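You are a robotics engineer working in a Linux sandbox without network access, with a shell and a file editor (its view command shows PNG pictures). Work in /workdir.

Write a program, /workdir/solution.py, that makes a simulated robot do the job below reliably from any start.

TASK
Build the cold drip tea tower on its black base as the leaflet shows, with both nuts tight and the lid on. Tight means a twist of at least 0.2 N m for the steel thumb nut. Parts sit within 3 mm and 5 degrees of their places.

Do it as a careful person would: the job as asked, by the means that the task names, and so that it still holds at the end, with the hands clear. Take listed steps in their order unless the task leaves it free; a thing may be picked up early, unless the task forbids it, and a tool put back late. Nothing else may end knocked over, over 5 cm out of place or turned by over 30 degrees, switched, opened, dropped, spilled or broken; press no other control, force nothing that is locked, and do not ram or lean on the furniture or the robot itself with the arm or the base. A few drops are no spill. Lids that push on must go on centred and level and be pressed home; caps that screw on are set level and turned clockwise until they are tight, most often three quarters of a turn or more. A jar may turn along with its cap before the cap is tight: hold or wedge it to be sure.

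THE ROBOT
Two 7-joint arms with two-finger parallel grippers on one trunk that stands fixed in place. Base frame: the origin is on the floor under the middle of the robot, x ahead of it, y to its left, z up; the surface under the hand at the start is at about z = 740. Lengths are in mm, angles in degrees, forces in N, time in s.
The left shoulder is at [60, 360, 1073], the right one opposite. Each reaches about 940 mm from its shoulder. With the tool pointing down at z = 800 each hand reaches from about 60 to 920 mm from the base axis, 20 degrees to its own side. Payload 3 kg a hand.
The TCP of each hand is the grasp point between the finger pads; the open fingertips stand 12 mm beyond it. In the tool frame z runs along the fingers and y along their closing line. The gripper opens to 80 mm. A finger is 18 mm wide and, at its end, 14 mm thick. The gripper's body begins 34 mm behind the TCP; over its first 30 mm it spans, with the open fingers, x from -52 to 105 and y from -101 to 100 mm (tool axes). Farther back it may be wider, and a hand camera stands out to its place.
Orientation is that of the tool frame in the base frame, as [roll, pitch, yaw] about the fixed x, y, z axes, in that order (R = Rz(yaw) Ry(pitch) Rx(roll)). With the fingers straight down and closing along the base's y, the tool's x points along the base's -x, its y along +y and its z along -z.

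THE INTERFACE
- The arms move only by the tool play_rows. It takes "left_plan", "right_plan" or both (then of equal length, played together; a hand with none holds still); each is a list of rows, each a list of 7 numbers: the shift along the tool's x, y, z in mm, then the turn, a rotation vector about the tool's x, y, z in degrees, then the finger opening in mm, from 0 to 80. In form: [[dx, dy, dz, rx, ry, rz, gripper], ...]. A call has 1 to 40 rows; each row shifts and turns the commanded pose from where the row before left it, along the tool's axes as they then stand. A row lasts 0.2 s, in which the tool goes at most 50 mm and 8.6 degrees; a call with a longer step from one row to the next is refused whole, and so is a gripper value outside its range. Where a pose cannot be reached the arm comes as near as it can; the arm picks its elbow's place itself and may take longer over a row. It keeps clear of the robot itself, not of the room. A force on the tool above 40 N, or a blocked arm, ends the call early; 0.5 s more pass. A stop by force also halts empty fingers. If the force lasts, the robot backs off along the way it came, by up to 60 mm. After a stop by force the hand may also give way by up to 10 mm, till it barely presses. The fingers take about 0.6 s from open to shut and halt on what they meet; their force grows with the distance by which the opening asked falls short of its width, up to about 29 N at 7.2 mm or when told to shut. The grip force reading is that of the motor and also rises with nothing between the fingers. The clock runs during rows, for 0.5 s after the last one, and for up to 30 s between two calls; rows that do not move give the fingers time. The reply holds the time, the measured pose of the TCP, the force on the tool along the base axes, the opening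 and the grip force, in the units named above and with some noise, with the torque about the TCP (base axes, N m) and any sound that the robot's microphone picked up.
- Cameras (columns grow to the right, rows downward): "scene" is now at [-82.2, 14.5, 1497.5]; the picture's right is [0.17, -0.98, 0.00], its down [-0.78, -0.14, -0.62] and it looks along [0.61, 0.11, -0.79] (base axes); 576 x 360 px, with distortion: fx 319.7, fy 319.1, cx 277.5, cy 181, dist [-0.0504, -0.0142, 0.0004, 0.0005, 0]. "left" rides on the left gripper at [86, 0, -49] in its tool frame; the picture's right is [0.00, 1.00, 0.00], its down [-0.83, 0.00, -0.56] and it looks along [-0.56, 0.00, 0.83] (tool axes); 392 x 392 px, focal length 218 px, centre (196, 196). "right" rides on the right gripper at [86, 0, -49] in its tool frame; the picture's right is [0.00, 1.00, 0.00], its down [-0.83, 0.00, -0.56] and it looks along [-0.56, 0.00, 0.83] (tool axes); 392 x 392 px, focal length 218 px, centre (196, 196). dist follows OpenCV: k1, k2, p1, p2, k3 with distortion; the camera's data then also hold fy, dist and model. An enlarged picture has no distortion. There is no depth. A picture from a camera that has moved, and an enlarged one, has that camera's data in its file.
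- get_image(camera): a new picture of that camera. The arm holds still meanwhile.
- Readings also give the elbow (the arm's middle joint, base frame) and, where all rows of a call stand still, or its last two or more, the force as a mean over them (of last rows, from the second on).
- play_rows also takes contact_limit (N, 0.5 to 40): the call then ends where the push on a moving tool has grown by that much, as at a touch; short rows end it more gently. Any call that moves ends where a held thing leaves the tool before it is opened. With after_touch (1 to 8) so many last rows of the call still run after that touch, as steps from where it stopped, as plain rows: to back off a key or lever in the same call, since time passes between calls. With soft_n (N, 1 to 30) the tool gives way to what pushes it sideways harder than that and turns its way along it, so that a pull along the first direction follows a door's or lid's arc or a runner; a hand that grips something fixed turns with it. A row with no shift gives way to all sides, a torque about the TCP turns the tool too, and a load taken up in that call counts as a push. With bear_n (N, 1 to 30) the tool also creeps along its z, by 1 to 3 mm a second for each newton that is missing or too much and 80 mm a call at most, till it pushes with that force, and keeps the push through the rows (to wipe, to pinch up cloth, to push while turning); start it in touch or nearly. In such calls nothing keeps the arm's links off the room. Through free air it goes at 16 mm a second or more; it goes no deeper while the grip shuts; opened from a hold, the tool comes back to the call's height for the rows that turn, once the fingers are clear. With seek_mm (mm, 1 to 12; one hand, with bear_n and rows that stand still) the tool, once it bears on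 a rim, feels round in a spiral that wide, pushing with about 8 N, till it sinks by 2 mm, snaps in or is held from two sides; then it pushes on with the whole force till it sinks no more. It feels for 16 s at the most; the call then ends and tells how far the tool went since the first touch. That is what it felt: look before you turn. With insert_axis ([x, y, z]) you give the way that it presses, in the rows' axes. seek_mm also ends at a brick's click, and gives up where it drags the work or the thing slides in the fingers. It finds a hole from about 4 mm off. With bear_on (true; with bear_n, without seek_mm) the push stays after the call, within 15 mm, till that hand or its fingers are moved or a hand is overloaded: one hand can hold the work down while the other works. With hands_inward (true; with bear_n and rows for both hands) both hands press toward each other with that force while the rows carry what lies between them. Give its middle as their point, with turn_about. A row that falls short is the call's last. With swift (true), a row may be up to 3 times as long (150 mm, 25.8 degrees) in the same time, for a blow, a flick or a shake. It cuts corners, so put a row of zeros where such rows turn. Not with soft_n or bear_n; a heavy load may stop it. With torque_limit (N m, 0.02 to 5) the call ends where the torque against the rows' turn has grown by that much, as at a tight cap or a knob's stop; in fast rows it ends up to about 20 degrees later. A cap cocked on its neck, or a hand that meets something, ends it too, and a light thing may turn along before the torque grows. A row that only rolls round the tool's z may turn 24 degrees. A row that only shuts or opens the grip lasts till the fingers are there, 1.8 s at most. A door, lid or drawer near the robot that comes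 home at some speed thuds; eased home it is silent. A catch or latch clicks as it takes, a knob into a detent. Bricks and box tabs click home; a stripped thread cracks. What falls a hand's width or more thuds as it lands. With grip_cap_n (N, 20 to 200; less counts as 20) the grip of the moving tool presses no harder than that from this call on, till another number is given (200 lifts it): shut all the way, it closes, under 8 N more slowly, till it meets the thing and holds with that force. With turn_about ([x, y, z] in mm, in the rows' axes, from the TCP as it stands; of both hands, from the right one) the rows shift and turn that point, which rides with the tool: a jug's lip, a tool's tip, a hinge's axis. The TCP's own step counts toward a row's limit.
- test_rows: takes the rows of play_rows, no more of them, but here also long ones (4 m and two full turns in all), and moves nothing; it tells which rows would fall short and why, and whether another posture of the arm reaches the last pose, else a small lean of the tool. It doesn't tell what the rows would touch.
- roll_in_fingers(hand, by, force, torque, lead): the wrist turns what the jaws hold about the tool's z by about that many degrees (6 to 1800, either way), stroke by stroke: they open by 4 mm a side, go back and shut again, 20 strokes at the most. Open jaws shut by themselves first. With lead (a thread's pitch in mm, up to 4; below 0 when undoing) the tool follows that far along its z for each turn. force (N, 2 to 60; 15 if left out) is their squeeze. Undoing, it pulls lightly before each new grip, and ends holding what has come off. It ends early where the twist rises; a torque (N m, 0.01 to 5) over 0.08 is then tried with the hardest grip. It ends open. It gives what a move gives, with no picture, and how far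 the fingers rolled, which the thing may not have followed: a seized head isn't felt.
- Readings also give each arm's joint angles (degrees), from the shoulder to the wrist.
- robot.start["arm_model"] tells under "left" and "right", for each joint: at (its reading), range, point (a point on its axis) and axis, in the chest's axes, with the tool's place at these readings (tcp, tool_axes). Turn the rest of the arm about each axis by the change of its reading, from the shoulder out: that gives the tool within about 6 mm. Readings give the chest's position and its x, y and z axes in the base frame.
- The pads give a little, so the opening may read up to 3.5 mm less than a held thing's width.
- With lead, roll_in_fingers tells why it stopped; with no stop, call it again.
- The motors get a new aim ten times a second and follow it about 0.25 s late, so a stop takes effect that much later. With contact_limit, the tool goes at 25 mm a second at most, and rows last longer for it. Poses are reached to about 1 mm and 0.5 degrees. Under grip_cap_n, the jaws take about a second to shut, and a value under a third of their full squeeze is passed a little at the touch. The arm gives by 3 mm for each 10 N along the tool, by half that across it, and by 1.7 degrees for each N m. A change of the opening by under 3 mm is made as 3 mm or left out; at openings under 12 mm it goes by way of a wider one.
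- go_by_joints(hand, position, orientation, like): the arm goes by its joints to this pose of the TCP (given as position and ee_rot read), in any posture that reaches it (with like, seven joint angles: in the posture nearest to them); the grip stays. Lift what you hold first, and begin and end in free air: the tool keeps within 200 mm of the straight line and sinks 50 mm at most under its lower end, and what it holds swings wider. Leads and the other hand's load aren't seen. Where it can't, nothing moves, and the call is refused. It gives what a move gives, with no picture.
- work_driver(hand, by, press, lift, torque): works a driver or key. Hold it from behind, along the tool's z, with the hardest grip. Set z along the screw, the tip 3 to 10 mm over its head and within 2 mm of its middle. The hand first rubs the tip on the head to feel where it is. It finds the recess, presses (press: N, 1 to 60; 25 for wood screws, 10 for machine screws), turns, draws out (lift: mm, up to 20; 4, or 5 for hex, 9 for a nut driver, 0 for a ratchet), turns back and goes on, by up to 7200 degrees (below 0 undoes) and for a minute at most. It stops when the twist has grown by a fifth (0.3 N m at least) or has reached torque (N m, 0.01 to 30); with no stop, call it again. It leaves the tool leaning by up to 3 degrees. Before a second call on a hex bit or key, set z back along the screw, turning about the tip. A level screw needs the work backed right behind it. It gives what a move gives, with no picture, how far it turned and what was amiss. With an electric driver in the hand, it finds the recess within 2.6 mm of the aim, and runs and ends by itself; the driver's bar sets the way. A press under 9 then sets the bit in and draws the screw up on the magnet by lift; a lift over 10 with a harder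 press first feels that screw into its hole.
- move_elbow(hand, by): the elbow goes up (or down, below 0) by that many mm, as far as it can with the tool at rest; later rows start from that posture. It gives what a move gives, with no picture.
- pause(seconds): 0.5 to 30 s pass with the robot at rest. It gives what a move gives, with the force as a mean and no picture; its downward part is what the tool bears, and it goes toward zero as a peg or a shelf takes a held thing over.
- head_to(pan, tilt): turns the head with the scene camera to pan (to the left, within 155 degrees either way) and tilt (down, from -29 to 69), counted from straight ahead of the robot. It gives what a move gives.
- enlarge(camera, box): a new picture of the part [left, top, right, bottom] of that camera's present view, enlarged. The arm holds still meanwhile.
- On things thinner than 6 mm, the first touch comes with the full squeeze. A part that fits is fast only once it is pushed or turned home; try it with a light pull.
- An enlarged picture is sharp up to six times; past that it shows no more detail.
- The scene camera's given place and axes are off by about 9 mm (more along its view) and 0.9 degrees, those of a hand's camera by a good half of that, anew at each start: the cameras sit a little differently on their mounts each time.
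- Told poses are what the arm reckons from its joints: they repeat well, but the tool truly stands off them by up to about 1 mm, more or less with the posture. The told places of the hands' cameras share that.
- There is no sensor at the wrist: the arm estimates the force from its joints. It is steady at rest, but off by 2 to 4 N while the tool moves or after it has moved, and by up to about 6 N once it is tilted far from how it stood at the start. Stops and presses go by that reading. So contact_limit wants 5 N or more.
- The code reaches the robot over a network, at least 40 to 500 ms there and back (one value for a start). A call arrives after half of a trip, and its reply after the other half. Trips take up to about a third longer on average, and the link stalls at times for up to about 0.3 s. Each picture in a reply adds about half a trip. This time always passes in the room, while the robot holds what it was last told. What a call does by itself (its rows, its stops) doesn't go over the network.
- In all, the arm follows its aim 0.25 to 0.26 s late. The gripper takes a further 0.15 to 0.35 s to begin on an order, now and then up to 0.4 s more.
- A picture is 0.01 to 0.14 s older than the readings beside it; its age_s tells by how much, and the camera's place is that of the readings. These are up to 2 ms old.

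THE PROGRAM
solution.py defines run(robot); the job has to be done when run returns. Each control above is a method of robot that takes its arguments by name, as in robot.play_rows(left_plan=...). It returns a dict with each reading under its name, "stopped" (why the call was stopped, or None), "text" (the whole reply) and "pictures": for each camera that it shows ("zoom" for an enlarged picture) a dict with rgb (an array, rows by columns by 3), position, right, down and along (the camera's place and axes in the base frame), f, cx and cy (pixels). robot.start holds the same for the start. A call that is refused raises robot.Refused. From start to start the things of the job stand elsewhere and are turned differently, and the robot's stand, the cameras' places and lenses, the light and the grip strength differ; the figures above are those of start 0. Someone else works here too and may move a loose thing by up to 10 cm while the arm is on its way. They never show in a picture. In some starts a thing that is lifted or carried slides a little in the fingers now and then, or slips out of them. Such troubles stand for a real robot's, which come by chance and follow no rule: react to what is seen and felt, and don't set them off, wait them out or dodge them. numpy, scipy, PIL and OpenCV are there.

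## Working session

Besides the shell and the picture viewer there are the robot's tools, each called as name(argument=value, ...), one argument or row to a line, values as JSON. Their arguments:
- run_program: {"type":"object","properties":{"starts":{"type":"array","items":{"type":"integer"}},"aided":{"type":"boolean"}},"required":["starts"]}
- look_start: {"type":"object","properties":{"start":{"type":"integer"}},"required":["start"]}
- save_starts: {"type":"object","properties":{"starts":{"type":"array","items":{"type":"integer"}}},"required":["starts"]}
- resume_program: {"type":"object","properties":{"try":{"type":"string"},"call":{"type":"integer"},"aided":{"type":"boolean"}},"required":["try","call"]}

Start 0 reads:
t: 0.0
left_position: [433.8, 365.0, 1033.4]
left_ee_rot: [-180.0, 0.0, 180.0]
left_wrist_force: [0.0, 0.0, 0.0]
left_moment: [0.0, 0.0, 0.0]
left_gripper_width: 80.0
left_gripper_force: 0.0
left_joint angles: [-4.6, -28.3, 3.8, 152.9, 2.2, 55.5, -2.5]
left_elbow: [-16.9, 348.1, 1390.0]
right_position: [481.5, -60.7, 1002.8]
right_ee_rot: [180.0, 0.0, 180.0]
right_wrist_force: [0.0, 0.0, 0.0]
right_moment: [0.0, 0.0, 0.0]
right_gripper_width: 80.0
right_gripper_force: 0.0
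right_joint angles: [29.7, -0.5, 5.7, 129.9, 0.1, 50.6, 35.4]
right_elbow: [125.0, -314.1, 1389.8]
chest position: [-0.2, 0.1, 1073.3]
chest axes: [[1.0, -0.0002, 0.0], [0.0002, 1.0, 0.0], [0.0, 0.0, 1.0]]
head pan, tilt: [10.0, 52.0]
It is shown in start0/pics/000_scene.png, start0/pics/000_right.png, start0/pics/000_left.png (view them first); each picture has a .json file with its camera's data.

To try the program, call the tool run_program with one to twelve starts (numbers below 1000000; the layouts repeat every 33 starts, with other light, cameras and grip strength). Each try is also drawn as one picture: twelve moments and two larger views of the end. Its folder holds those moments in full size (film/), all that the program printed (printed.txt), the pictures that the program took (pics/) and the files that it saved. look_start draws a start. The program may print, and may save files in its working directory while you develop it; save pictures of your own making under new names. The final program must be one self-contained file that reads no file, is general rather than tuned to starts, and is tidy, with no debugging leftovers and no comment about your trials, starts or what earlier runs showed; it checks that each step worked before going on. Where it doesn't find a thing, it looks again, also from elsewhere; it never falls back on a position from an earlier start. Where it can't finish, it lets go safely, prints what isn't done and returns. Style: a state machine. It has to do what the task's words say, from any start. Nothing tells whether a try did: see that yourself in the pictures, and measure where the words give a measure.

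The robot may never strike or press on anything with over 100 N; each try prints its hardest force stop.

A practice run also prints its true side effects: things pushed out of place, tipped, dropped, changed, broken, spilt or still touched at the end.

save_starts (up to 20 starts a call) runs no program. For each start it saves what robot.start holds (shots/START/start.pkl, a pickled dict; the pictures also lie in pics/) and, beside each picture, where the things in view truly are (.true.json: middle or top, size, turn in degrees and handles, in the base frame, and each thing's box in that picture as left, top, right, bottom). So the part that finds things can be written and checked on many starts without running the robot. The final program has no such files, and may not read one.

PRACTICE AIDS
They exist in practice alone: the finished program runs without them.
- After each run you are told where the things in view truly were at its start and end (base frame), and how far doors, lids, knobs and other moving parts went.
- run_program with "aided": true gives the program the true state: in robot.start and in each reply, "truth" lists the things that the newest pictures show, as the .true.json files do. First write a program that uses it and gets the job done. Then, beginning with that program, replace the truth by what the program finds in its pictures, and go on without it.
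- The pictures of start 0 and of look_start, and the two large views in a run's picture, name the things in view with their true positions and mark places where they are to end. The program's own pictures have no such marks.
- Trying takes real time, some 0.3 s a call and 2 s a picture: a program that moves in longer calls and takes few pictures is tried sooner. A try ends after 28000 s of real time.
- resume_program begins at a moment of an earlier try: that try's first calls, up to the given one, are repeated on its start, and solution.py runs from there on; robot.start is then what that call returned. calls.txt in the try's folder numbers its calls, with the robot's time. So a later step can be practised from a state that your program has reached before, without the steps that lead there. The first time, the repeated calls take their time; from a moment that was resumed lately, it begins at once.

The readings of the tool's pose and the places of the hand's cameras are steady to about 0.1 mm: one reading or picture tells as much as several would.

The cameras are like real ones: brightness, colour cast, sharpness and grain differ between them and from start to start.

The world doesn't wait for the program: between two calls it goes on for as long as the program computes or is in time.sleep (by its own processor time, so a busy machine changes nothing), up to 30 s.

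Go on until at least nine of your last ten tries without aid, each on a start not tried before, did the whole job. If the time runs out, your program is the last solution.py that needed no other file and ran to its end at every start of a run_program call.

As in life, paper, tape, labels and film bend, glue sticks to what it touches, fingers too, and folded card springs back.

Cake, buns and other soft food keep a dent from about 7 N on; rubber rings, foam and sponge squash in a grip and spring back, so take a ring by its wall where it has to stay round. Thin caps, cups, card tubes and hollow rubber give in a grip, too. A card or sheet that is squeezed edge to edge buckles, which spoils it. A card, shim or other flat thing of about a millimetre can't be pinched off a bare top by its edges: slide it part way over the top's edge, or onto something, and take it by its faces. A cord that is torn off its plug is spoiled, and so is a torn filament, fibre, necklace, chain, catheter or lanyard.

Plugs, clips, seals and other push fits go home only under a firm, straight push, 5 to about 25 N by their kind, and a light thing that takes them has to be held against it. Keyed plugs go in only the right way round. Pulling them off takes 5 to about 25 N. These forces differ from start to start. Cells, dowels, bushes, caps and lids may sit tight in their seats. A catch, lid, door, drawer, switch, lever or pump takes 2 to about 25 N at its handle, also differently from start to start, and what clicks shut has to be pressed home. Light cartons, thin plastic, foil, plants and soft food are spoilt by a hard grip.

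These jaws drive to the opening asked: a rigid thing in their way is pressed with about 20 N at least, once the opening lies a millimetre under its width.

```bash
cd /workdir; ls -laR . | head -100; nproc; free -g; python3 -c "import numpy, scipy, cv2, PIL; print(numpy.__version__, scipy.__version__, cv2.__version__, PIL.__version__)"
```

```text
.:
total 16
drwxr-xr-x  4 agent agent 4096 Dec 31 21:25 .
drwxr-xr-x 22 root  root  4096 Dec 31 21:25 ..
drwxr-xr-x  2 agent agent 4096 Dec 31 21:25 pics
drwxr-xr-x  3 agent agent 4096 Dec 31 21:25 start0

./pics:
total 8
drwxr-xr-x 2 agent agent 4096 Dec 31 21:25 .
drwxr-xr-x 4 agent agent 4096 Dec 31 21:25 ..

./start0:
total 12
drwxr-xr-x 3 agent agent 4096 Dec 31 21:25 .
drwxr-xr-x 4 agent agent 4096 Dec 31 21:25 ..
drwxr-xr-x 2 agent agent 4096 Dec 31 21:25 pics

./start0/pics:
total 856
drwxr-xr-x 2 agent agent   4096 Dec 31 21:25 .
drwxr-xr-x 3 agent agent   4096 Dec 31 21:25 ..
-rw-r--r-- 1 agent agent    193 Jan  1  1970 000_left.json
-rw-r--r-- 1 agent agent 245315 Jan  1  1970 000_left.png
-rw-r--r-- 1 agent agent    194 Jan  1  1970 000_right.json
-rw-r--r-- 1 agent agent 248994 Jan  1  1970 000_right.png
-rw-r--r-- 1 agent agent    274 Jan  1  1970 000_scene.json
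-rw-r--r-- 1 agent agent 359483 Jan  1  1970 000_scene.png
2
               total        used        free      shared  buff/cache   available
Mem:               3           0           3           0           0           3
Swap:              0           0           0
2.3.5 1.16.1 4.12.0 12.3.0
```

View /workdir/start0/pics/000_scene.png

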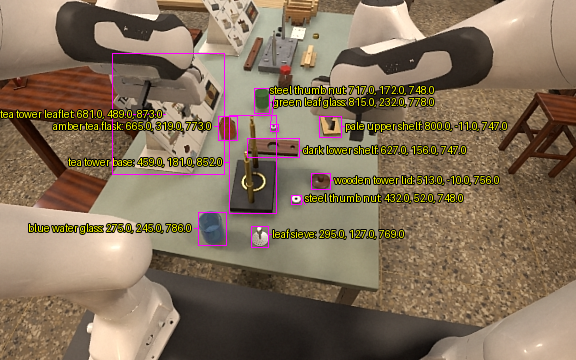

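View /workdir/start0/pics/000_right.png

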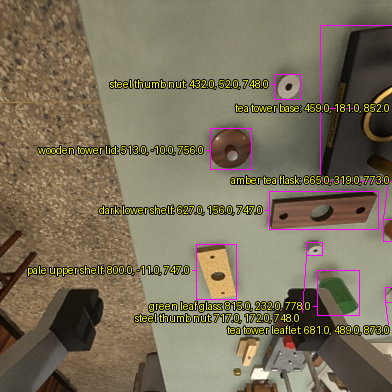

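View /workdir/start0/pics/000_left.png

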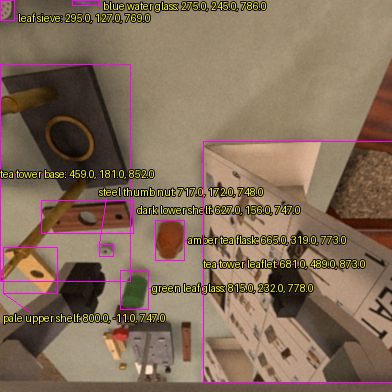

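save_starts(
  starts=[0,1,2,3,4,5,6,7,8,9,10,11,12,13,14,15,16,17,18,19],
)

```text
shots/0: start.pkl, pics/000_scene.true.json, pics/000_right.true.json, pics/000_left.true.json
shots/1: start.pkl, pics/000_scene.true.json, pics/000_right.true.json, pics/000_left.true.json
shots/2: start.pkl, pics/000_scene.true.json, pics/000_right.true.json, pics/000_left.true.json
shots/3: start.pkl, pics/000_scene.true.json, pics/000_right.true.json, pics/000_left.true.json
shots/4: start.pkl, pics/000_scene.true.json, pics/000_right.true.json, pics/000_left.true.json
shots/5: start.pkl, pics/000_scene.true.json, pics/000_right.true.json, pics/000_left.true.json
shots/6: start.pkl, pics/000_scene.true.json, pics/000_right.true.json, pics/000_left.true.json
shots/7: start.pkl, pics/000_scene.true.json, pics/000_right.true.json, pics/000_left.true.json
shots/8: start.pkl, pics/000_scene.true.json, pics/000_right.true.json, pics/000_left.true.json
shots/9: start.pkl, pics/000_scene.true.json, pics/000_right.true.json, pics/000_left.true.json
shots/10: start.pkl, pics/000_scene.true.json, pics/000_right.true.json, pics/000_left.true.json
shots/11: start.pkl, pics/000_scene.true.json, pics/000_right.true.json, pics/000_left.true.json
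shots/12: start.pkl, pics/000_scene.true.json, pics/000_right.true.json, pics/000_left.true.json
shots/13: start.pkl, pics/000_scene.true.json, pics/000_right.true.json, pics/000_left.true.json
shots/14: start.pkl, pics/000_scene.true.json, pics/000_right.true.json, pics/000_left.true.json
shots/15: start.pkl, pics/000_scene.true.json, pics/000_right.true.json, pics/000_left.true.json
shots/16: start.pkl, pics/000_scene.true.json, pics/000_right.true.json, pics/000_left.true.json
shots/17: start.pkl, pics/000_scene.true.json, pics/000_right.true.json, pics/000_left.true.json
shots/18: start.pkl, pics/000_scene.true.json, pics/000_right.true.json, pics/000_left.true.json
shots/19: start.pkl, pics/000_scene.true.json, pics/000_right.true.json, pics/000_left.true.json
```

```bash
cd /workdir; cat start0/pics/*.json; ls -R . | head -60
```

```text
{"position": [348.2, 364.4, 1082.8], "right": [-0.0008, 1.0, 0.0007], "down": [0.8276, 0.0003, 0.5614], "along": [0.5614, 0.0009, -0.8276], "f": 218.3, "cx": 196.0, "cy": 196.0, "age_s": 0.042}{"position": [395.1, -59.9, 1052.3], "right": [-0.0004, 1.0, 0.0012], "down": [0.8273, -0.0003, 0.5618], "along": [0.5618, 0.0011, -0.8273], "f": 218.3, "cx": 196.0, "cy": 196.0, "age_s": 0.023}{"position": [-82.2, 14.5, 1497.5], "right": [0.1742, -0.9847, 0.0], "down": [-0.7758, -0.1373, -0.6159], "along": [0.6065, 0.1073, -0.7878], "f": 319.7, "cx": 277.5, "cy": 181.0, "fy": 319.1, "dist": [-0.0504, -0.0142, 0.0004, 0.0005, 0], "model": "radial", "age_s": 0.034}.:
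pics
shots
start0

./pics:

./shots:
0
1
10
11
12
13
14
15
16
17
18
19
2
3
4
5
6
7
8
9

./shots/0:
pics
start.pkl

./shots/0/pics:
000_left.json
000_left.png
000_left.true.json
000_right.json
000_right.png
000_right.true.json
000_scene.json
000_scene.png
000_scene.true.json

./shots/1:
pics
start.pkl

./shots/1/pics:
000_left.json
000_left.png
000_left.true.json
000_right.json
000_right.png
000_right.true.json
000_scene.json
000_scene.png
000_scene.true.json

./shots/10:
```

save_starts(
  starts=[20,21,22,23,24,25,26,27,28,29,30,31,32],
)

```text
shots/20: start.pkl, pics/000_scene.true.json, pics/000_right.true.json, pics/000_left.true.json
shots/21: start.pkl, pics/000_scene.true.json, pics/000_right.true.json, pics/000_left.true.json
shots/22: start.pkl, pics/000_scene.true.json, pics/000_right.true.json, pics/000_left.true.json
shots/23: start.pkl, pics/000_scene.true.json, pics/000_right.true.json, pics/000_left.true.json
shots/24: start.pkl, pics/000_scene.true.json, pics/000_right.true.json, pics/000_left.true.json
shots/25: start.pkl, pics/000_scene.true.json, pics/000_right.true.json, pics/000_left.true.json
shots/26: start.pkl, pics/000_scene.true.json, pics/000_right.true.json, pics/000_left.true.json
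shots/27: start.pkl, pics/000_scene.true.json, pics/000_right.true.json, pics/000_left.true.json
shots/28: start.pkl, pics/000_scene.true.json, pics/000_right.true.json, pics/000_left.true.json
shots/29: start.pkl, pics/000_scene.true.json, pics/000_right.true.json, pics/000_left.true.json
shots/30: start.pkl, pics/000_scene.true.json, pics/000_right.true.json, pics/000_left.true.json
shots/31: start.pkl, pics/000_scene.true.json, pics/000_right.true.json, pics/000_left.true.json
shots/32: start.pkl, pics/000_scene.true.json, pics/000_right.true.json, pics/000_left.true.json
```

```bash
cd /workdir; cat shots/0/pics/000_scene.true.json; echo; python3 -c "
import pickle
s=pickle.load(open('shots/0/start.pkl','rb'))
for k,v in s.items():
    if k=='pictures':
        for c,p in v.items(): print(c,{a:(b if a!='rgb' else b.shape) for a,b in p.items()})
    else: print(k,':',v)
"
```

```text
{"time_s": 0.0, "things": [{"name": "tea tower base", "centre": [459.0, 181.0, 852.0], "size": [180.0, 120.0, 224.0], "yaw": 8.0, "tilt": 0, "foot_top_z": [740.0, 964.0], "box": [229, 115, 276, 213]}, {"name": "amber tea flask", "centre": [665.0, 319.0, 773.0], "size": [56.0, 56.0, 66.0], "yaw": 128.0, "tilt": 0, "foot_top_z": [740.0, 806.0], "box": [218, 116, 237, 140]}, {"name": "green leaf glass", "centre": [815.0, 232.0, 778.0], "size": [52.0, 52.0, 76.0], "yaw": 8.0, "tilt": 0, "foot_top_z": [740.0, 816.0], "box": [254, 88, 269, 113]}, {"name": "blue water glass", "centre": [275.0, 245.0, 786.0], "size": [58.0, 58.0, 92.0], "yaw": -36.0, "tilt": 0, "foot_top_z": [740.0, 832.0], "box": [198, 212, 226, 245]}, {"name": "dark lower shelf", "centre": [627.0, 156.0, 747.0], "size": [164.0, 58.0, 14.0], "yaw": 96.0, "tilt": 0, "foot_top_z": [740.0, 754.0], "box": [247, 138, 299, 157]}, {"name":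 "pale upper shelf", "centre": [800.0, -11.0, 747.0], "size": [164.0, 58.0, 14.0], "yaw": -167.0, "tilt": 0, "foot_top_z": [740.0, 754.0], "box": [319, 116, 341, 137]}, {"name": "leaf sieve", "centre": [295.0, 127.0, 769.0], "size": [44.0, 44.0, 58.0], "yaw": -129.0, "tilt": 0, "foot_top_z": [740.0, 798.0], "box": [251, 226, 268, 247]}, {"name": "wooden tower lid", "centre": [513.0, -10.0, 756.0], "size": [59.0, 59.0, 32.0], "yaw": 109.0, "tilt": 0, "foot_top_z": [740.0, 772.0], "box": [311, 173, 330, 189]}, {"name": "steel thumb nut", "centre": [717.0, 172.0, 748.0], "size": [26.0, 26.0, 16.0], "yaw": -129.0, "tilt": 0, "foot_top_z": [740.0, 756.0], "box": [270, 124, 278, 131]}, {"name": "steel thumb nut", "centre": [432.0, 52.0, 748.0], "size": [26.0, 26.0, 16.0], "yaw": 73.0, "tilt": 0, "foot_top_z": [740.0, 756.0], "box": [291, 195, 301, 204]}, {"name": "tea tower leaflet", "centre": [681.0, 489.0, 873.0], "size": [420.0, 193.0, 265.0], "yaw": 3.0, "tilt": 0, "foot_top_z": [740.0, 1005.0], "box": [112, 53, 224, 174]}]}
stopped : None
text : t: 0.0
left_position: [433.8, 365.0, 1033.4]
left_ee_rot: [-180.0, 0.0, 180.0]
left_wrist_force: [0.0, 0.0, 0.0]
left_moment: [0.0, 0.0, 0.0]
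left_gripper_width: 80.0
left_gripper_force: 0.0
left_joint angles: [-4.6, -28.3, 3.8, 152.9, 2.2, 55.5, -2.5]
left_elbow: [-16.9, 348.1, 1390.0]
right_position: [481.5, -60.7, 1002.8]
right_ee_rot: [180.0, 0.0, 180.0]
right_wrist_force: [0.0, 0.0, 0.0]
right_moment: [0.0, 0.0, 0.0]
right_gripper_width: 80.0
right_gripper_force: 0.0
right_joint angles: [29.7, -0.5, 5.7, 129.9, 0.1, 50.6, 35.4]
right_elbow: [125.0, -314.1, 1389.8]
chest position: [-0.2, 0.1, 1073.3]
chest axes: [[1.0, -0.0002, 0.0], [0.0002, 1.0, 0.0], [0.0, 0.0, 1.0]]
head pan, tilt: [10.0, 52.0]
t : 0.0
left_position : [433.8, 365.0, 1033.4]
left_ee_rot : [-180.0, 0.0, 180.0]
left_wrist_force : [0.0, 0.0, 0.0]
left_moment : [0.0, 0.0, 0.0]
left_gripper_width : 80.0
left_gripper_force : 0.0
left_joint angles : [-4.6, -28.3, 3.8, 152.9, 2.2, 55.5, -2.5]
left_elbow : [-16.9, 348.1, 1390.0]
right_position : [481.5, -60.7, 1002.8]
right_ee_rot : [180.0, 0.0, 180.0]
right_wrist_force : [0.0, 0.0, 0.0]
right_moment : [0.0, 0.0, 0.0]
right_gripper_width : 80.0
right_gripper_force : 0.0
right_joint angles : [29.7, -0.5, 5.7, 129.9, 0.1, 50.6, 35.4]
right_elbow : [125.0, -314.1, 1389.8]
chest position : [-0.2, 0.1, 1073.3]
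chest axes : [[1.0, -0.0002, 0.0], [0.0002, 1.0, 0.0], [0.0, 0.0, 1.0]]
head pan, tilt : [10.0, 52.0]
scene {'position': array([ -82.2,   14.5, 1497.5]), 'right': array([ 0.1742, -0.9847,  0.    ]), 'down': array([-0.7758, -0.1373, -0.6159]), 'along': array([ 0.6065,  0.1073, -0.7878]), 'f': 319.7, 'cx': 277.5, 'cy': 181.0, 'fy': 319.1, 'dist': array([-0.0504, -0.0142,  0.0004,  0.0005,  0.    ]), 'model': 'radial', 'age_s': 0.034, 'rgb': (360, 576, 3)}
right {'position': array([ 395.1,  -59.9, 1052.3]), 'right': array([-4.0e-04,  1.0e+00,  1.2e-03]), 'down': array([ 8.273e-01, -3.000e-04,  5.618e-01]), 'along': array([ 0.5618,  0.0011, -0.8273]), 'f': 218.3, 'cx': 196.0, 'cy': 196.0, 'age_s': 0.023, 'rgb': (392, 392, 3)}
left {'position': array([ 348.2,  364.4, 1082.8]), 'right': array([-8.e-04,  1.e+00,  7.e-04]), 'down': array([8.276e-01, 3.000e-04, 5.614e-01]), 'along': array([ 0.5614,  0.0009, -0.8276]), 'f': 218.3, 'cx': 196.0, 'cy': 196.0, 'age_s': 0.042, 'rgb': (392, 392, 3)}
arm_model : {'left': {'at': [-4.64, -28.33, 3.79, 152.85, 2.19, 55.48, -2.52], 'range': [[-164.0, 164.0], [-99.0, 99.0], [-164.0, 164.0], [6.0, 174.0], [-164.0, 164.0], [-33.0, 179.0], [-209.0, 119.0]], 'point': [[60.0, 360.0, 0.0], [60.0, 360.0, 0.0], [-89.5, 347.9, 278.2], [-16.8, 348.3, 317.2], [346.0, 361.3, 167.3], [346.0, 361.3, 167.3], [433.8, 365.1, 60.2]], 'axis': [[0.0, 0.0, -1.0], [-0.0809, 0.9967, 0.0], [0.473, 0.0384, -0.8802], [-0.0227, 0.9993, 0.0314], [-0.8227, -0.0365, 0.5673], [-0.0444, 0.999, -0.0001], [0.0006, 0.0001, 1.0]], 'slides': [False, False, False, False, False, False, False], 'tcp': [433.8, 365.1, -39.8], 'tool_axes': [[-1.0, -0.0005, 0.0006], [-0.0005, 1.0, -0.0001], [-0.0006, -0.0001, -1.0]]}, 'right': {'at': [29.73, -0.51, 5.67, 129.86, 0.07, 50.65, 35.37], 'range':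 [[-164.0, 164.0], [-99.0, 99.0], [-164.0, 164.0], [6.0, 174.0], [-164.0, 164.0], [-33.0, 179.0], [-209.0, 119.0]], 'point': [[60.0, -360.0, 0.0], [60.0, -360.0, 0.0], [57.6, -361.4, 316.0], [124.8, -313.6, 316.7], [409.6, -111.4, 137.0], [409.6, -111.4, 137.0], [481.3, -60.5, 30.0]], 'axis': [[0.0, 0.0, 1.0], [-0.4959, 0.8684, 0.0], [-0.0077, -0.0044, 1.0], [-0.5793, 0.8151, -0.0009], [0.6306, 0.4475, -0.6341], [-0.5787, 0.8156, 0.0001], [-0.0001, 0.0001, -1.0]], 'slides': [False, False, False, False, False, False, False], 'tcp': [481.3, -60.5, -70.0], 'tool_axes': [[-1.0, 0.0002, 0.0001], [0.0002, 1.0, 0.0001], [-0.0001, 0.0001, -1.0]]}}
```

```bash
cd /workdir; python3 -c "
import json,pickle
for i in range(33):
    s=pickle.load(open(f'shots/{i}/start.pkl','rb'))
    th={}
    for c in ['scene','left','right']:
        for t in json.load(open(f'shots/{i}/pics/000_{c}.true.json'))['things']:
            th[(t['name'],tuple(t['centre']))]=t
    print(i, s['left_position'], s['right_position'], s['head pan, tilt'])
    for k,t in th.items(): print('    ',t['name'],t['centre'],t['size'],t['yaw'],t['tilt'],t['foot_top_z'])
" > truth_all.txt; head -100 truth_all.txt; grep -v '^  ' truth_all.txt; grep base truth_all.txt
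```

```text
0 [433.8, 365.0, 1033.4] [481.5, -60.7, 1002.8] [10.0, 52.0]
     tea tower base [459.0, 181.0, 852.0] [180.0, 120.0, 224.0] 8.0 0 [740.0, 964.0]
     amber tea flask [665.0, 319.0, 773.0] [56.0, 56.0, 66.0] 128.0 0 [740.0, 806.0]
     green leaf glass [815.0, 232.0, 778.0] [52.0, 52.0, 76.0] 8.0 0 [740.0, 816.0]
     blue water glass [275.0, 245.0, 786.0] [58.0, 58.0, 92.0] -36.0 0 [740.0, 832.0]
     dark lower shelf [627.0, 156.0, 747.0] [164.0, 58.0, 14.0] 96.0 0 [740.0, 754.0]
     pale upper shelf [800.0, -11.0, 747.0] [164.0, 58.0, 14.0] -167.0 0 [740.0, 754.0]
     leaf sieve [295.0, 127.0, 769.0] [44.0, 44.0, 58.0] -129.0 0 [740.0, 798.0]
     wooden tower lid [513.0, -10.0, 756.0] [59.0, 59.0, 32.0] 109.0 0 [740.0, 772.0]
     steel thumb nut [717.0, 172.0, 748.0] [26.0, 26.0, 16.0] -129.0 0 [740.0, 756.0]
     steel thumb nut [432.0, 52.0, 748.0] [26.0, 26.0, 16.0] 73.0 0 [740.0, 756.0]
     tea tower leaflet [681.0, 489.0, 873.0] [420.0, 193.0, 265.0] 3.0 0 [740.0, 1005.0]
1 [556.3, 296.9, 1093.8] [502.9, -189.4, 1067.7] [7.6, 48.5]
     tea tower base [550.0, 49.0, 852.0] [180.0, 120.0, 224.0] -3.0 0 [740.0, 964.0]
     amber tea flask [794.0, 163.0, 773.0] [56.0, 56.0, 66.0] -74.0 0 [740.0, 806.0]
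     green leaf glass [926.0, 177.0, 778.0] [52.0, 52.0, 76.0] -168.0 0 [740.0, 816.0]
     blue water glass [393.0, 46.0, 786.0] [58.0, 58.0, 92.0] -19.0 0 [740.0, 832.0]
     dark lower shelf [693.0, 81.0, 747.0] [164.0, 58.0, 14.0] 89.0 0 [740.0, 754.0]
     pale upper shelf [798.0, 1.0, 747.0] [164.0, 58.0, 14.0] 102.0 0 [740.0, 754.0]
     leaf sieve [401.0, -183.0, 769.0] [44.0, 44.0, 58.0] -70.0 0 [740.0, 798.0]
     wooden tower lid [461.0, 170.0, 756.0] [59.0, 59.0, 32.0] 129.0 0 [740.0, 772.0]
     steel thumb nut [585.0, 180.0, 748.0] [26.0, 26.0, 16.0] 160.0 0 [740.0, 756.0]
     steel thumb nut [721.0, -62.0, 748.0] [26.0, 26.0, 16.0] -105.0 0 [740.0, 756.0]
     tea tower leaflet [756.0, 346.0, 873.0] [420.0, 193.0, 265.0] 5.0 0 [740.0, 1005.0]
2 [526.5, 319.9, 1037.2] [512.8, -143.6, 1060.9] [0.6, 50.5]
     tea tower base [591.0, 14.0, 852.0] [180.0, 120.0, 224.0] 93.0 0 [740.0, 964.0]
     amber tea flask [734.0, 10.0, 773.0] [56.0, 56.0, 66.0] 170.0 0 [740.0, 806.0]
     green leaf glass [911.0, 116.0, 778.0] [52.0, 52.0, 76.0] 148.0 0 [740.0, 816.0]
     blue water glass [419.0, 54.0, 786.0] [58.0, 58.0, 92.0] 164.0 0 [740.0, 832.0]
     dark lower shelf [590.0, -198.0, 747.0] [164.0, 58.0, 14.0] 167.0 0 [740.0, 754.0]
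     pale upper shelf [788.0, -131.0, 747.0] [164.0, 58.0, 14.0] -178.0 0 [740.0, 754.0]
     leaf sieve [374.0, 265.0, 769.0] [44.0, 44.0, 58.0] 117.0 0 [740.0, 798.0]
     wooden tower lid [319.0, 84.0, 756.0] [59.0, 59.0, 32.0] 0.0 0 [740.0, 772.0]
     steel thumb nut [455.0, 172.0, 748.0] [26.0, 26.0, 16.0] -39.0 0 [740.0, 756.0]
     steel thumb nut [677.0, 153.0, 748.0] [26.0, 26.0, 16.0] 88.0 0 [740.0, 756.0]
     tea tower leaflet [639.0, 354.0, 873.0] [420.0, 193.0, 265.0] -1.0 0 [740.0, 1005.0]
3 [636.3, 273.3, 1043.9] [560.1, -266.7, 1081.0] [-6.7, 52.5]
     tea tower base [481.0, -12.0, 852.0] [180.0, 120.0, 224.0] 8.0 0 [740.0, 964.0]
     amber tea flask [864.0, -19.0, 773.0] [56.0, 56.0, 66.0] -96.0 0 [740.0, 806.0]
     green leaf glass [839.0, 98.0, 778.0] [52.0, 52.0, 76.0] 33.0 0 [740.0, 816.0]
     blue water glass [402.0, 191.0, 786.0] [58.0, 58.0, 92.0] -50.0 0 [740.0, 832.0]
     dark lower shelf [708.0, -20.0, 747.0] [164.0, 58.0, 14.0] 1.0 0 [740.0, 754.0]
     pale upper shelf [809.0, -270.0, 747.0] [164.0, 58.0, 14.0] -2.0 0 [740.0, 754.0]
     leaf sieve [298.0, 209.0, 769.0] [44.0, 44.0, 58.0] -111.0 0 [740.0, 798.0]
     wooden tower lid [571.0, -184.0, 756.0] [59.0, 59.0, 32.0] -139.0 0 [740.0, 772.0]
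     steel thumb nut [297.0, -215.0, 748.0] [26.0, 26.0, 16.0] 45.0 0 [740.0, 756.0]
     steel thumb nut [665.0, 56.0, 748.0] [26.0, 26.0, 16.0] -46.0 0 [740.0, 756.0]
     tea tower leaflet [701.0, 304.0, 873.0] [420.0, 193.0, 265.0] 2.0 0 [740.0, 1005.0]
4 [495.9, 285.8, 1095.9] [655.4, -166.9, 1093.4] [14.9, 53.6]
     tea tower base [458.0, 155.0, 852.0] [180.0, 120.0, 224.0] -25.0 0 [740.0, 964.0]
     amber tea flask [743.0, -60.0, 773.0] [56.0, 56.0, 66.0] 29.0 0 [740.0, 806.0]
     green leaf glass [877.0, 99.0, 778.0] [52.0, 52.0, 76.0] -127.0 0 [740.0, 816.0]
     blue water glass [300.0, -6.0, 786.0] [58.0, 58.0, 92.0] 171.0 0 [740.0, 832.0]
     dark lower shelf [629.0, 129.0, 747.0] [164.0, 58.0, 14.0] 88.0 0 [740.0, 754.0]
     pale upper shelf [774.0, 214.0, 747.0] [164.0, 58.0, 14.0] -171.0 0 [740.0, 754.0]
     leaf sieve [656.0, -33.0, 769.0] [44.0, 44.0, 58.0] 118.0 0 [740.0, 798.0]
     wooden tower lid [411.0, -71.0, 756.0] [59.0, 59.0, 32.0] 28.0 0 [740.0, 772.0]
     steel thumb nut [761.0, 28.0, 748.0] [26.0, 26.0, 16.0] 15.0 0 [740.0, 756.0]
     steel thumb nut [286.0, 96.0, 748.0] [26.0, 26.0, 16.0] -10.0 0 [740.0, 756.0]
     tea tower leaflet [578.0, 416.0, 873.0] [420.0, 193.0, 265.0] -2.0 0 [740.0, 1005.0]
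5 [596.3, 268.6, 1069.0] [654.3, -195.2, 1012.1] [-0.6, 50.5]
     tea tower base [526.0, 100.0, 852.0] [180.0, 120.0, 224.0] 83.0 0 [740.0, 964.0]
     amber tea flask [917.0, -81.0, 773.0] [56.0, 56.0, 66.0] 10.0 0 [740.0, 806.0]
     green leaf glass [832.0, 206.0, 778.0] [52.0, 52.0, 76.0] 112.0 0 [740.0, 816.0]
     blue water glass [369.0, 104.0, 786.0] [58.0, 58.0, 92.0] -3.0 0 [740.0, 832.0]
     dark lower shelf [669.0, 108.0, 747.0] [164.0, 58.0, 14.0] -96.0 0 [740.0, 754.0]
     pale upper shelf [819.0, 67.0, 747.0] [164.0, 58.0, 14.0] 113.0 0 [740.0, 754.0]
     leaf sieve [678.0, -105.0, 769.0] [44.0, 44.0, 58.0] -65.0 0 [740.0, 798.0]
     wooden tower lid [576.0, -68.0, 756.0] [59.0, 59.0, 32.0] 136.0 0 [740.0, 772.0]
     steel thumb nut [757.0, -71.0, 748.0] [26.0, 26.0, 16.0] 50.0 0 [740.0, 756.0]
     steel thumb nut [497.0, -65.0, 748.0] [26.0, 26.0, 16.0] -25.0 0 [740.0, 756.0]
     tea tower leaflet [658.0, 368.0, 873.0] [420.0, 193.0, 265.0] -2.0 0 [740.0, 1005.0]
6 [521.8, 278.2, 1028.6] [534.2, -146.7, 1023.2] [10.1, 52.6]
     tea tower base [447.0, 106.0, 852.0] [180.0, 120.0, 224.0] -166.0 0 [740.0, 964.0]
     amber tea flask [877.0, 0.0, 773.0] [56.0, 56.0, 66.0] -9.0 0 [740.0, 806.0]
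     green leaf glass [883.0, 90.0, 778.0] [52.0, 52.0, 76.0] -5.0 0 [740.0, 816.0]
     blue water glass [282.0, -21.0, 786.0] [58.0, 58.0, 92.0] 29.0 0 [740.0, 832.0]
     dark lower shelf [630.0, 89.0, 747.0] [164.0, 58.0, 14.0] -79.0 0 [740.0, 754.0]
     pale upper shelf [726.0, 31.0, 747.0] [164.0, 58.0, 14.0] 86.0 0 [740.0, 754.0]
     leaf sieve [447.0, -109.0, 769.0] [44.0, 44.0, 58.0] 80.0 0 [740.0, 798.0]
     wooden tower lid [421.0, -23.0, 756.0] [59.0, 59.0, 32.0] -179.0 0 [740.0, 772.0]
     steel thumb nut [622.0, -35.0, 748.0] [26.0, 26.0, 16.0] -110.0 0 [740.0, 756.0]
     steel thumb nut [494.0, -19.0, 748.0] [26.0, 26.0, 16.0] -77.0 0 [740.0, 756.0]
     tea tower leaflet [563.0, 323.0, 873.0] [420.0, 193.0, 265.0] 6.0 0 [740.0, 1005.0]
7 [456.5, 452.1, 1062.6] [587.8, 0.2, 1049.6] [14.0, 52.3]
     tea tower base [435.0, 241.0, 852.0] [180.0, 120.0, 224.0] 10.0 0 [740.0, 964.0]
     amber tea flask [808.0, 59.0, 773.0] [56.0, 56.0, 66.0] -155.0 0 [740.0, 806.0]
     green leaf glass [680.0, 320.0, 778.0] [52.0, 52.0, 76.0] -28.0 0 [740.0, 816.0]
     blue water glass [269.0, 278.0, 786.0] [58.0, 58.0, 92.0] -81.0 0 [740.0, 832.0]
     dark lower shelf [626.0, 105.0, 747.0] [164.0, 58.0, 14.0] 97.0 0 [740.0, 754.0]
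     pale upper shelf [842.0, 256.0, 747.0] [164.0, 58.0, 14.0] 98.0 0 [740.0, 754.0]
     leaf sieve [419.0, 43.0, 769.0] [44.0, 44.0, 58.0] -28.0 0 [740.0, 798.0]
     wooden tower lid [319.0, 86.0, 756.0] [59.0, 59.0, 32.0] 117.0 0 [740.0, 772.0]
     steel thumb nut [723.0, 219.0, 748.0] [26.0, 26.0, 16.0] -88.0 0 [740.0, 756.0]
     steel thumb nut [515.0, 127.0, 748.0] [26.0, 26.0, 16.0] -96.0 0 [740.0, 756.0]
     tea tower leaflet [673.0, 495.0, 873.0] [420.0, 193.0, 265.0] -5.0 0 [740.0, 1005.0]
8 [504.1, 323.0, 1001.0] [483.7, -36.9, 1010.5] [14.2, 50.9]
     tea tower base [522.0, 168.0, 852.0] [180.0, 120.0, 224.0] -175.0 0 [740.0, 964.0]
     amber tea flask [764.0, 254.0, 773.0] [56.0, 56.0, 66.0] 162.0 0 [740.0, 806.0]
     green leaf glass [725.0, -63.0, 778.0] [52.0, 52.0, 76.0] 22.0 0 [740.0, 816.0]
0 [433.8, 365.0, 1033.4] [481.5, -60.7, 1002.8] [10.0, 52.0]
1 [556.3, 296.9, 1093.8] [502.9, -189.4, 1067.7] [7.6, 48.5]
2 [526.5, 319.9, 1037.2] [512.8, -143.6, 1060.9] [0.6, 50.5]
3 [636.3, 273.3, 1043.9] [560.1, -266.7, 1081.0] [-6.7, 52.5]
4 [495.9, 285.8, 1095.9] [655.4, -166.9, 1093.4] [14.9, 53.6]
5 [596.3, 268.6, 1069.0] [654.3, -195.2, 1012.1] [-0.6, 50.5]
6 [521.8, 278.2, 1028.6] [534.2, -146.7, 1023.2] [10.1, 52.6]
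7 [456.5, 452.1, 1062.6] [587.8, 0.2, 1049.6] [14.0, 52.3]
8 [504.1, 323.0, 1001.0] [483.7, -36.9, 1010.5] [14.2, 50.9]
9 [585.5, 138.4, 1037.0] [483.7, -316.2, 1020.0] [2.0, 53.5]
10 [471.8, 413.2, 1027.2] [480.4, -68.4, 1016.0] [10.7, 51.5]
11 [447.5, 257.8, 1002.8] [626.8, -276.6, 1071.2] [4.7, 51.5]
12 [622.7, 205.7, 1015.4] [612.6, -224.5, 1054.9] [-0.4, 47.6]
13 [529.9, 253.9, 1093.8] [592.4, -316.9, 1069.9] [-2.2, 50.3]
14 [596.3, 310.0, 1032.2] [562.6, -146.1, 1085.6] [8.0, 51.1]
15 [478.8, 82.1, 997.7] [485.1, -288.1, 1033.8] [-7.0, 51.4]
16 [565.1, 311.3, 1021.1] [573.6, -179.8, 1085.3] [8.1, 54.1]
17 [597.9, 257.4, 1105.2] [615.4, -154.4, 1088.1] [-7.1, 51.9]
18 [551.1, 276.1, 1001.1] [577.8, -204.7, 1074.6] [6.3, 48.7]
19 [516.8, 175.4, 1065.2] [581.5, -299.3, 1104.2] [4.3, 51.3]
20 [536.3, 169.6, 1077.1] [529.0, -251.1, 1088.8] [-14.0, 49.1]
21 [458.9, 259.0, 1063.5] [552.6, -217.3, 1005.2] [8.7, 51.2]
22 [459.2, 267.9, 1024.7] [521.6, -205.1, 1042.2] [2.4, 50.9]
23 [558.0, 244.4, 1073.2] [514.5, -216.2, 1100.5] [0.1, 51.4]
24 [480.0, 69.9, 1015.2] [539.8, -360.8, 1081.4] [-18.8, 52.4]
25 [506.3, 404.6, 1032.8] [478.3, -79.3, 1020.6] [6.8, 48.0]
26 [594.9, 218.3, 1061.1] [561.0, -206.4, 1021.6] [10.9, 51.8]
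27 [631.8, 161.8, 1082.6] [561.5, -266.7, 1009.8] [0.0, 49.8]
28 [453.3, 253.3, 1046.6] [585.8, -214.3, 1068.0] [14.9, 53.6]
29 [623.1, 245.5, 1043.7] [597.3, -233.5, 1029.7] [11.4, 50.2]
30 [449.6, 181.2, 1008.5] [492.5, -203.4, 1102.5] [-3.4, 50.2]
31 [643.9, 238.2, 1040.9] [575.3, -214.6, 1070.0] [0.8, 51.1]
32 [590.4, 229.4, 1068.6] [596.6, -230.0, 1059.6] [7.5, 47.4]
     tea tower base [459.0, 181.0, 852.0] [180.0, 120.0, 224.0] 8.0 0 [740.0, 964.0]
     tea tower base [550.0, 49.0, 852.0] [180.0, 120.0, 224.0] -3.0 0 [740.0, 964.0]
     tea tower base [591.0, 14.0, 852.0] [180.0, 120.0, 224.0] 93.0 0 [740.0, 964.0]
     tea tower base [481.0, -12.0, 852.0] [180.0, 120.0, 224.0] 8.0 0 [740.0, 964.0]
     tea tower base [458.0, 155.0, 852.0] [180.0, 120.0, 224.0] -25.0 0 [740.0, 964.0]
     tea tower base [526.0, 100.0, 852.0] [180.0, 120.0, 224.0] 83.0 0 [740.0, 964.0]
     tea tower base [447.0, 106.0, 852.0] [180.0, 120.0, 224.0] -166.0 0 [740.0, 964.0]
     tea tower base [435.0, 241.0, 852.0] [180.0, 120.0, 224.0] 10.0 0 [740.0, 964.0]
     tea tower base [522.0, 168.0, 852.0] [180.0, 120.0, 224.0] -175.0 0 [740.0, 964.0]
     tea tower base [437.0, -5.0, 852.0] [180.0, 120.0, 224.0] 176.0 0 [740.0, 964.0]
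     tea tower base [476.0, 140.0, 852.0] [180.0, 120.0, 224.0] -133.0 0 [740.0, 964.0]
     tea tower base [496.0, 153.0, 852.0] [180.0, 120.0, 224.0] -58.0 0 [740.0, 964.0]
     tea tower base [562.0, 14.0, 852.0] [180.0, 120.0, 224.0] 125.0 0 [740.0, 964.0]
     tea tower base [480.0, -19.0, 852.0] [180.0, 120.0, 224.0] -16.0 0 [740.0, 964.0]
     tea tower base [471.0, 47.0, 852.0] [180.0, 120.0, 224.0] -15.0 0 [740.0, 964.0]
     tea tower base [481.0, -99.0, 852.0] [180.0, 120.0, 224.0] 2.0 0 [740.0, 964.0]
     tea tower base [508.0, 85.0, 852.0] [180.0, 120.0, 224.0] 1.0 0 [740.0, 964.0]
     tea tower base [450.0, 6.0, 852.0] [180.0, 120.0, 224.0] -165.0 0 [740.0, 964.0]
     tea tower base [560.0, 62.0, 852.0] [180.0, 120.0, 224.0] -4.0 0 [740.0, 964.0]
     tea tower base [484.0, -45.0, 852.0] [180.0, 120.0, 224.0] 0.0 0 [740.0, 964.0]
     tea tower base [407.0, -220.0, 852.0] [180.0, 120.0, 224.0] 110.0 0 [740.0, 964.0]
     tea tower base [395.0, -22.0, 852.0] [180.0, 120.0, 224.0] -92.0 0 [740.0, 964.0]
     tea tower base [496.0, 72.0, 852.0] [180.0, 120.0, 224.0] -1.0 0 [740.0, 964.0]
     tea tower base [492.0, 43.0, 852.0] [180.0, 120.0, 224.0] 21.0 0 [740.0, 964.0]
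     tea tower base [548.0, -133.0, 852.0] [180.0, 120.0, 224.0] 15.0 0 [740.0, 964.0]
     tea tower base [612.0, 127.0, 852.0] [180.0, 120.0, 224.0] 4.0 0 [740.0, 964.0]
     tea tower base [462.0, 85.0, 852.0] [180.0, 120.0, 224.0] 0.0 0 [740.0, 964.0]
     tea tower base [525.0, 63.0, 852.0] [180.0, 120.0, 224.0] -8.0 0 [740.0, 964.0]
     tea tower base [470.0, 125.0, 852.0] [180.0, 120.0, 224.0] 97.0 0 [740.0, 964.0]
     tea tower base [526.0, 63.0, 852.0] [180.0, 120.0, 224.0] -93.0 0 [740.0, 964.0]
     tea tower base [534.0, 4.0, 852.0] [180.0, 120.0, 224.0] -4.0 0 [740.0, 964.0]
     tea tower base [490.0, 72.0, 852.0] [180.0, 120.0, 224.0] -17.0 0 [740.0, 964.0]
     tea tower base [560.0, 37.0, 852.0] [180.0, 120.0, 224.0] 158.0 0 [740.0, 964.0]
```

```bash
cd /workdir; mkdir -p v; python3 -c "
from PIL import Image
for b in range(3):
    W=Image.new('RGB',(576*3,360*4))
    for k in range(12):
        i=b*12+k
        if i>32: break
        W.paste(Image.open(f'shots/{i}/pics/000_scene.png'),((k%3)*576,(k//3)*360))
    W.save(f'v/scenes{b}.png')
"
```

```text
(no output)
```

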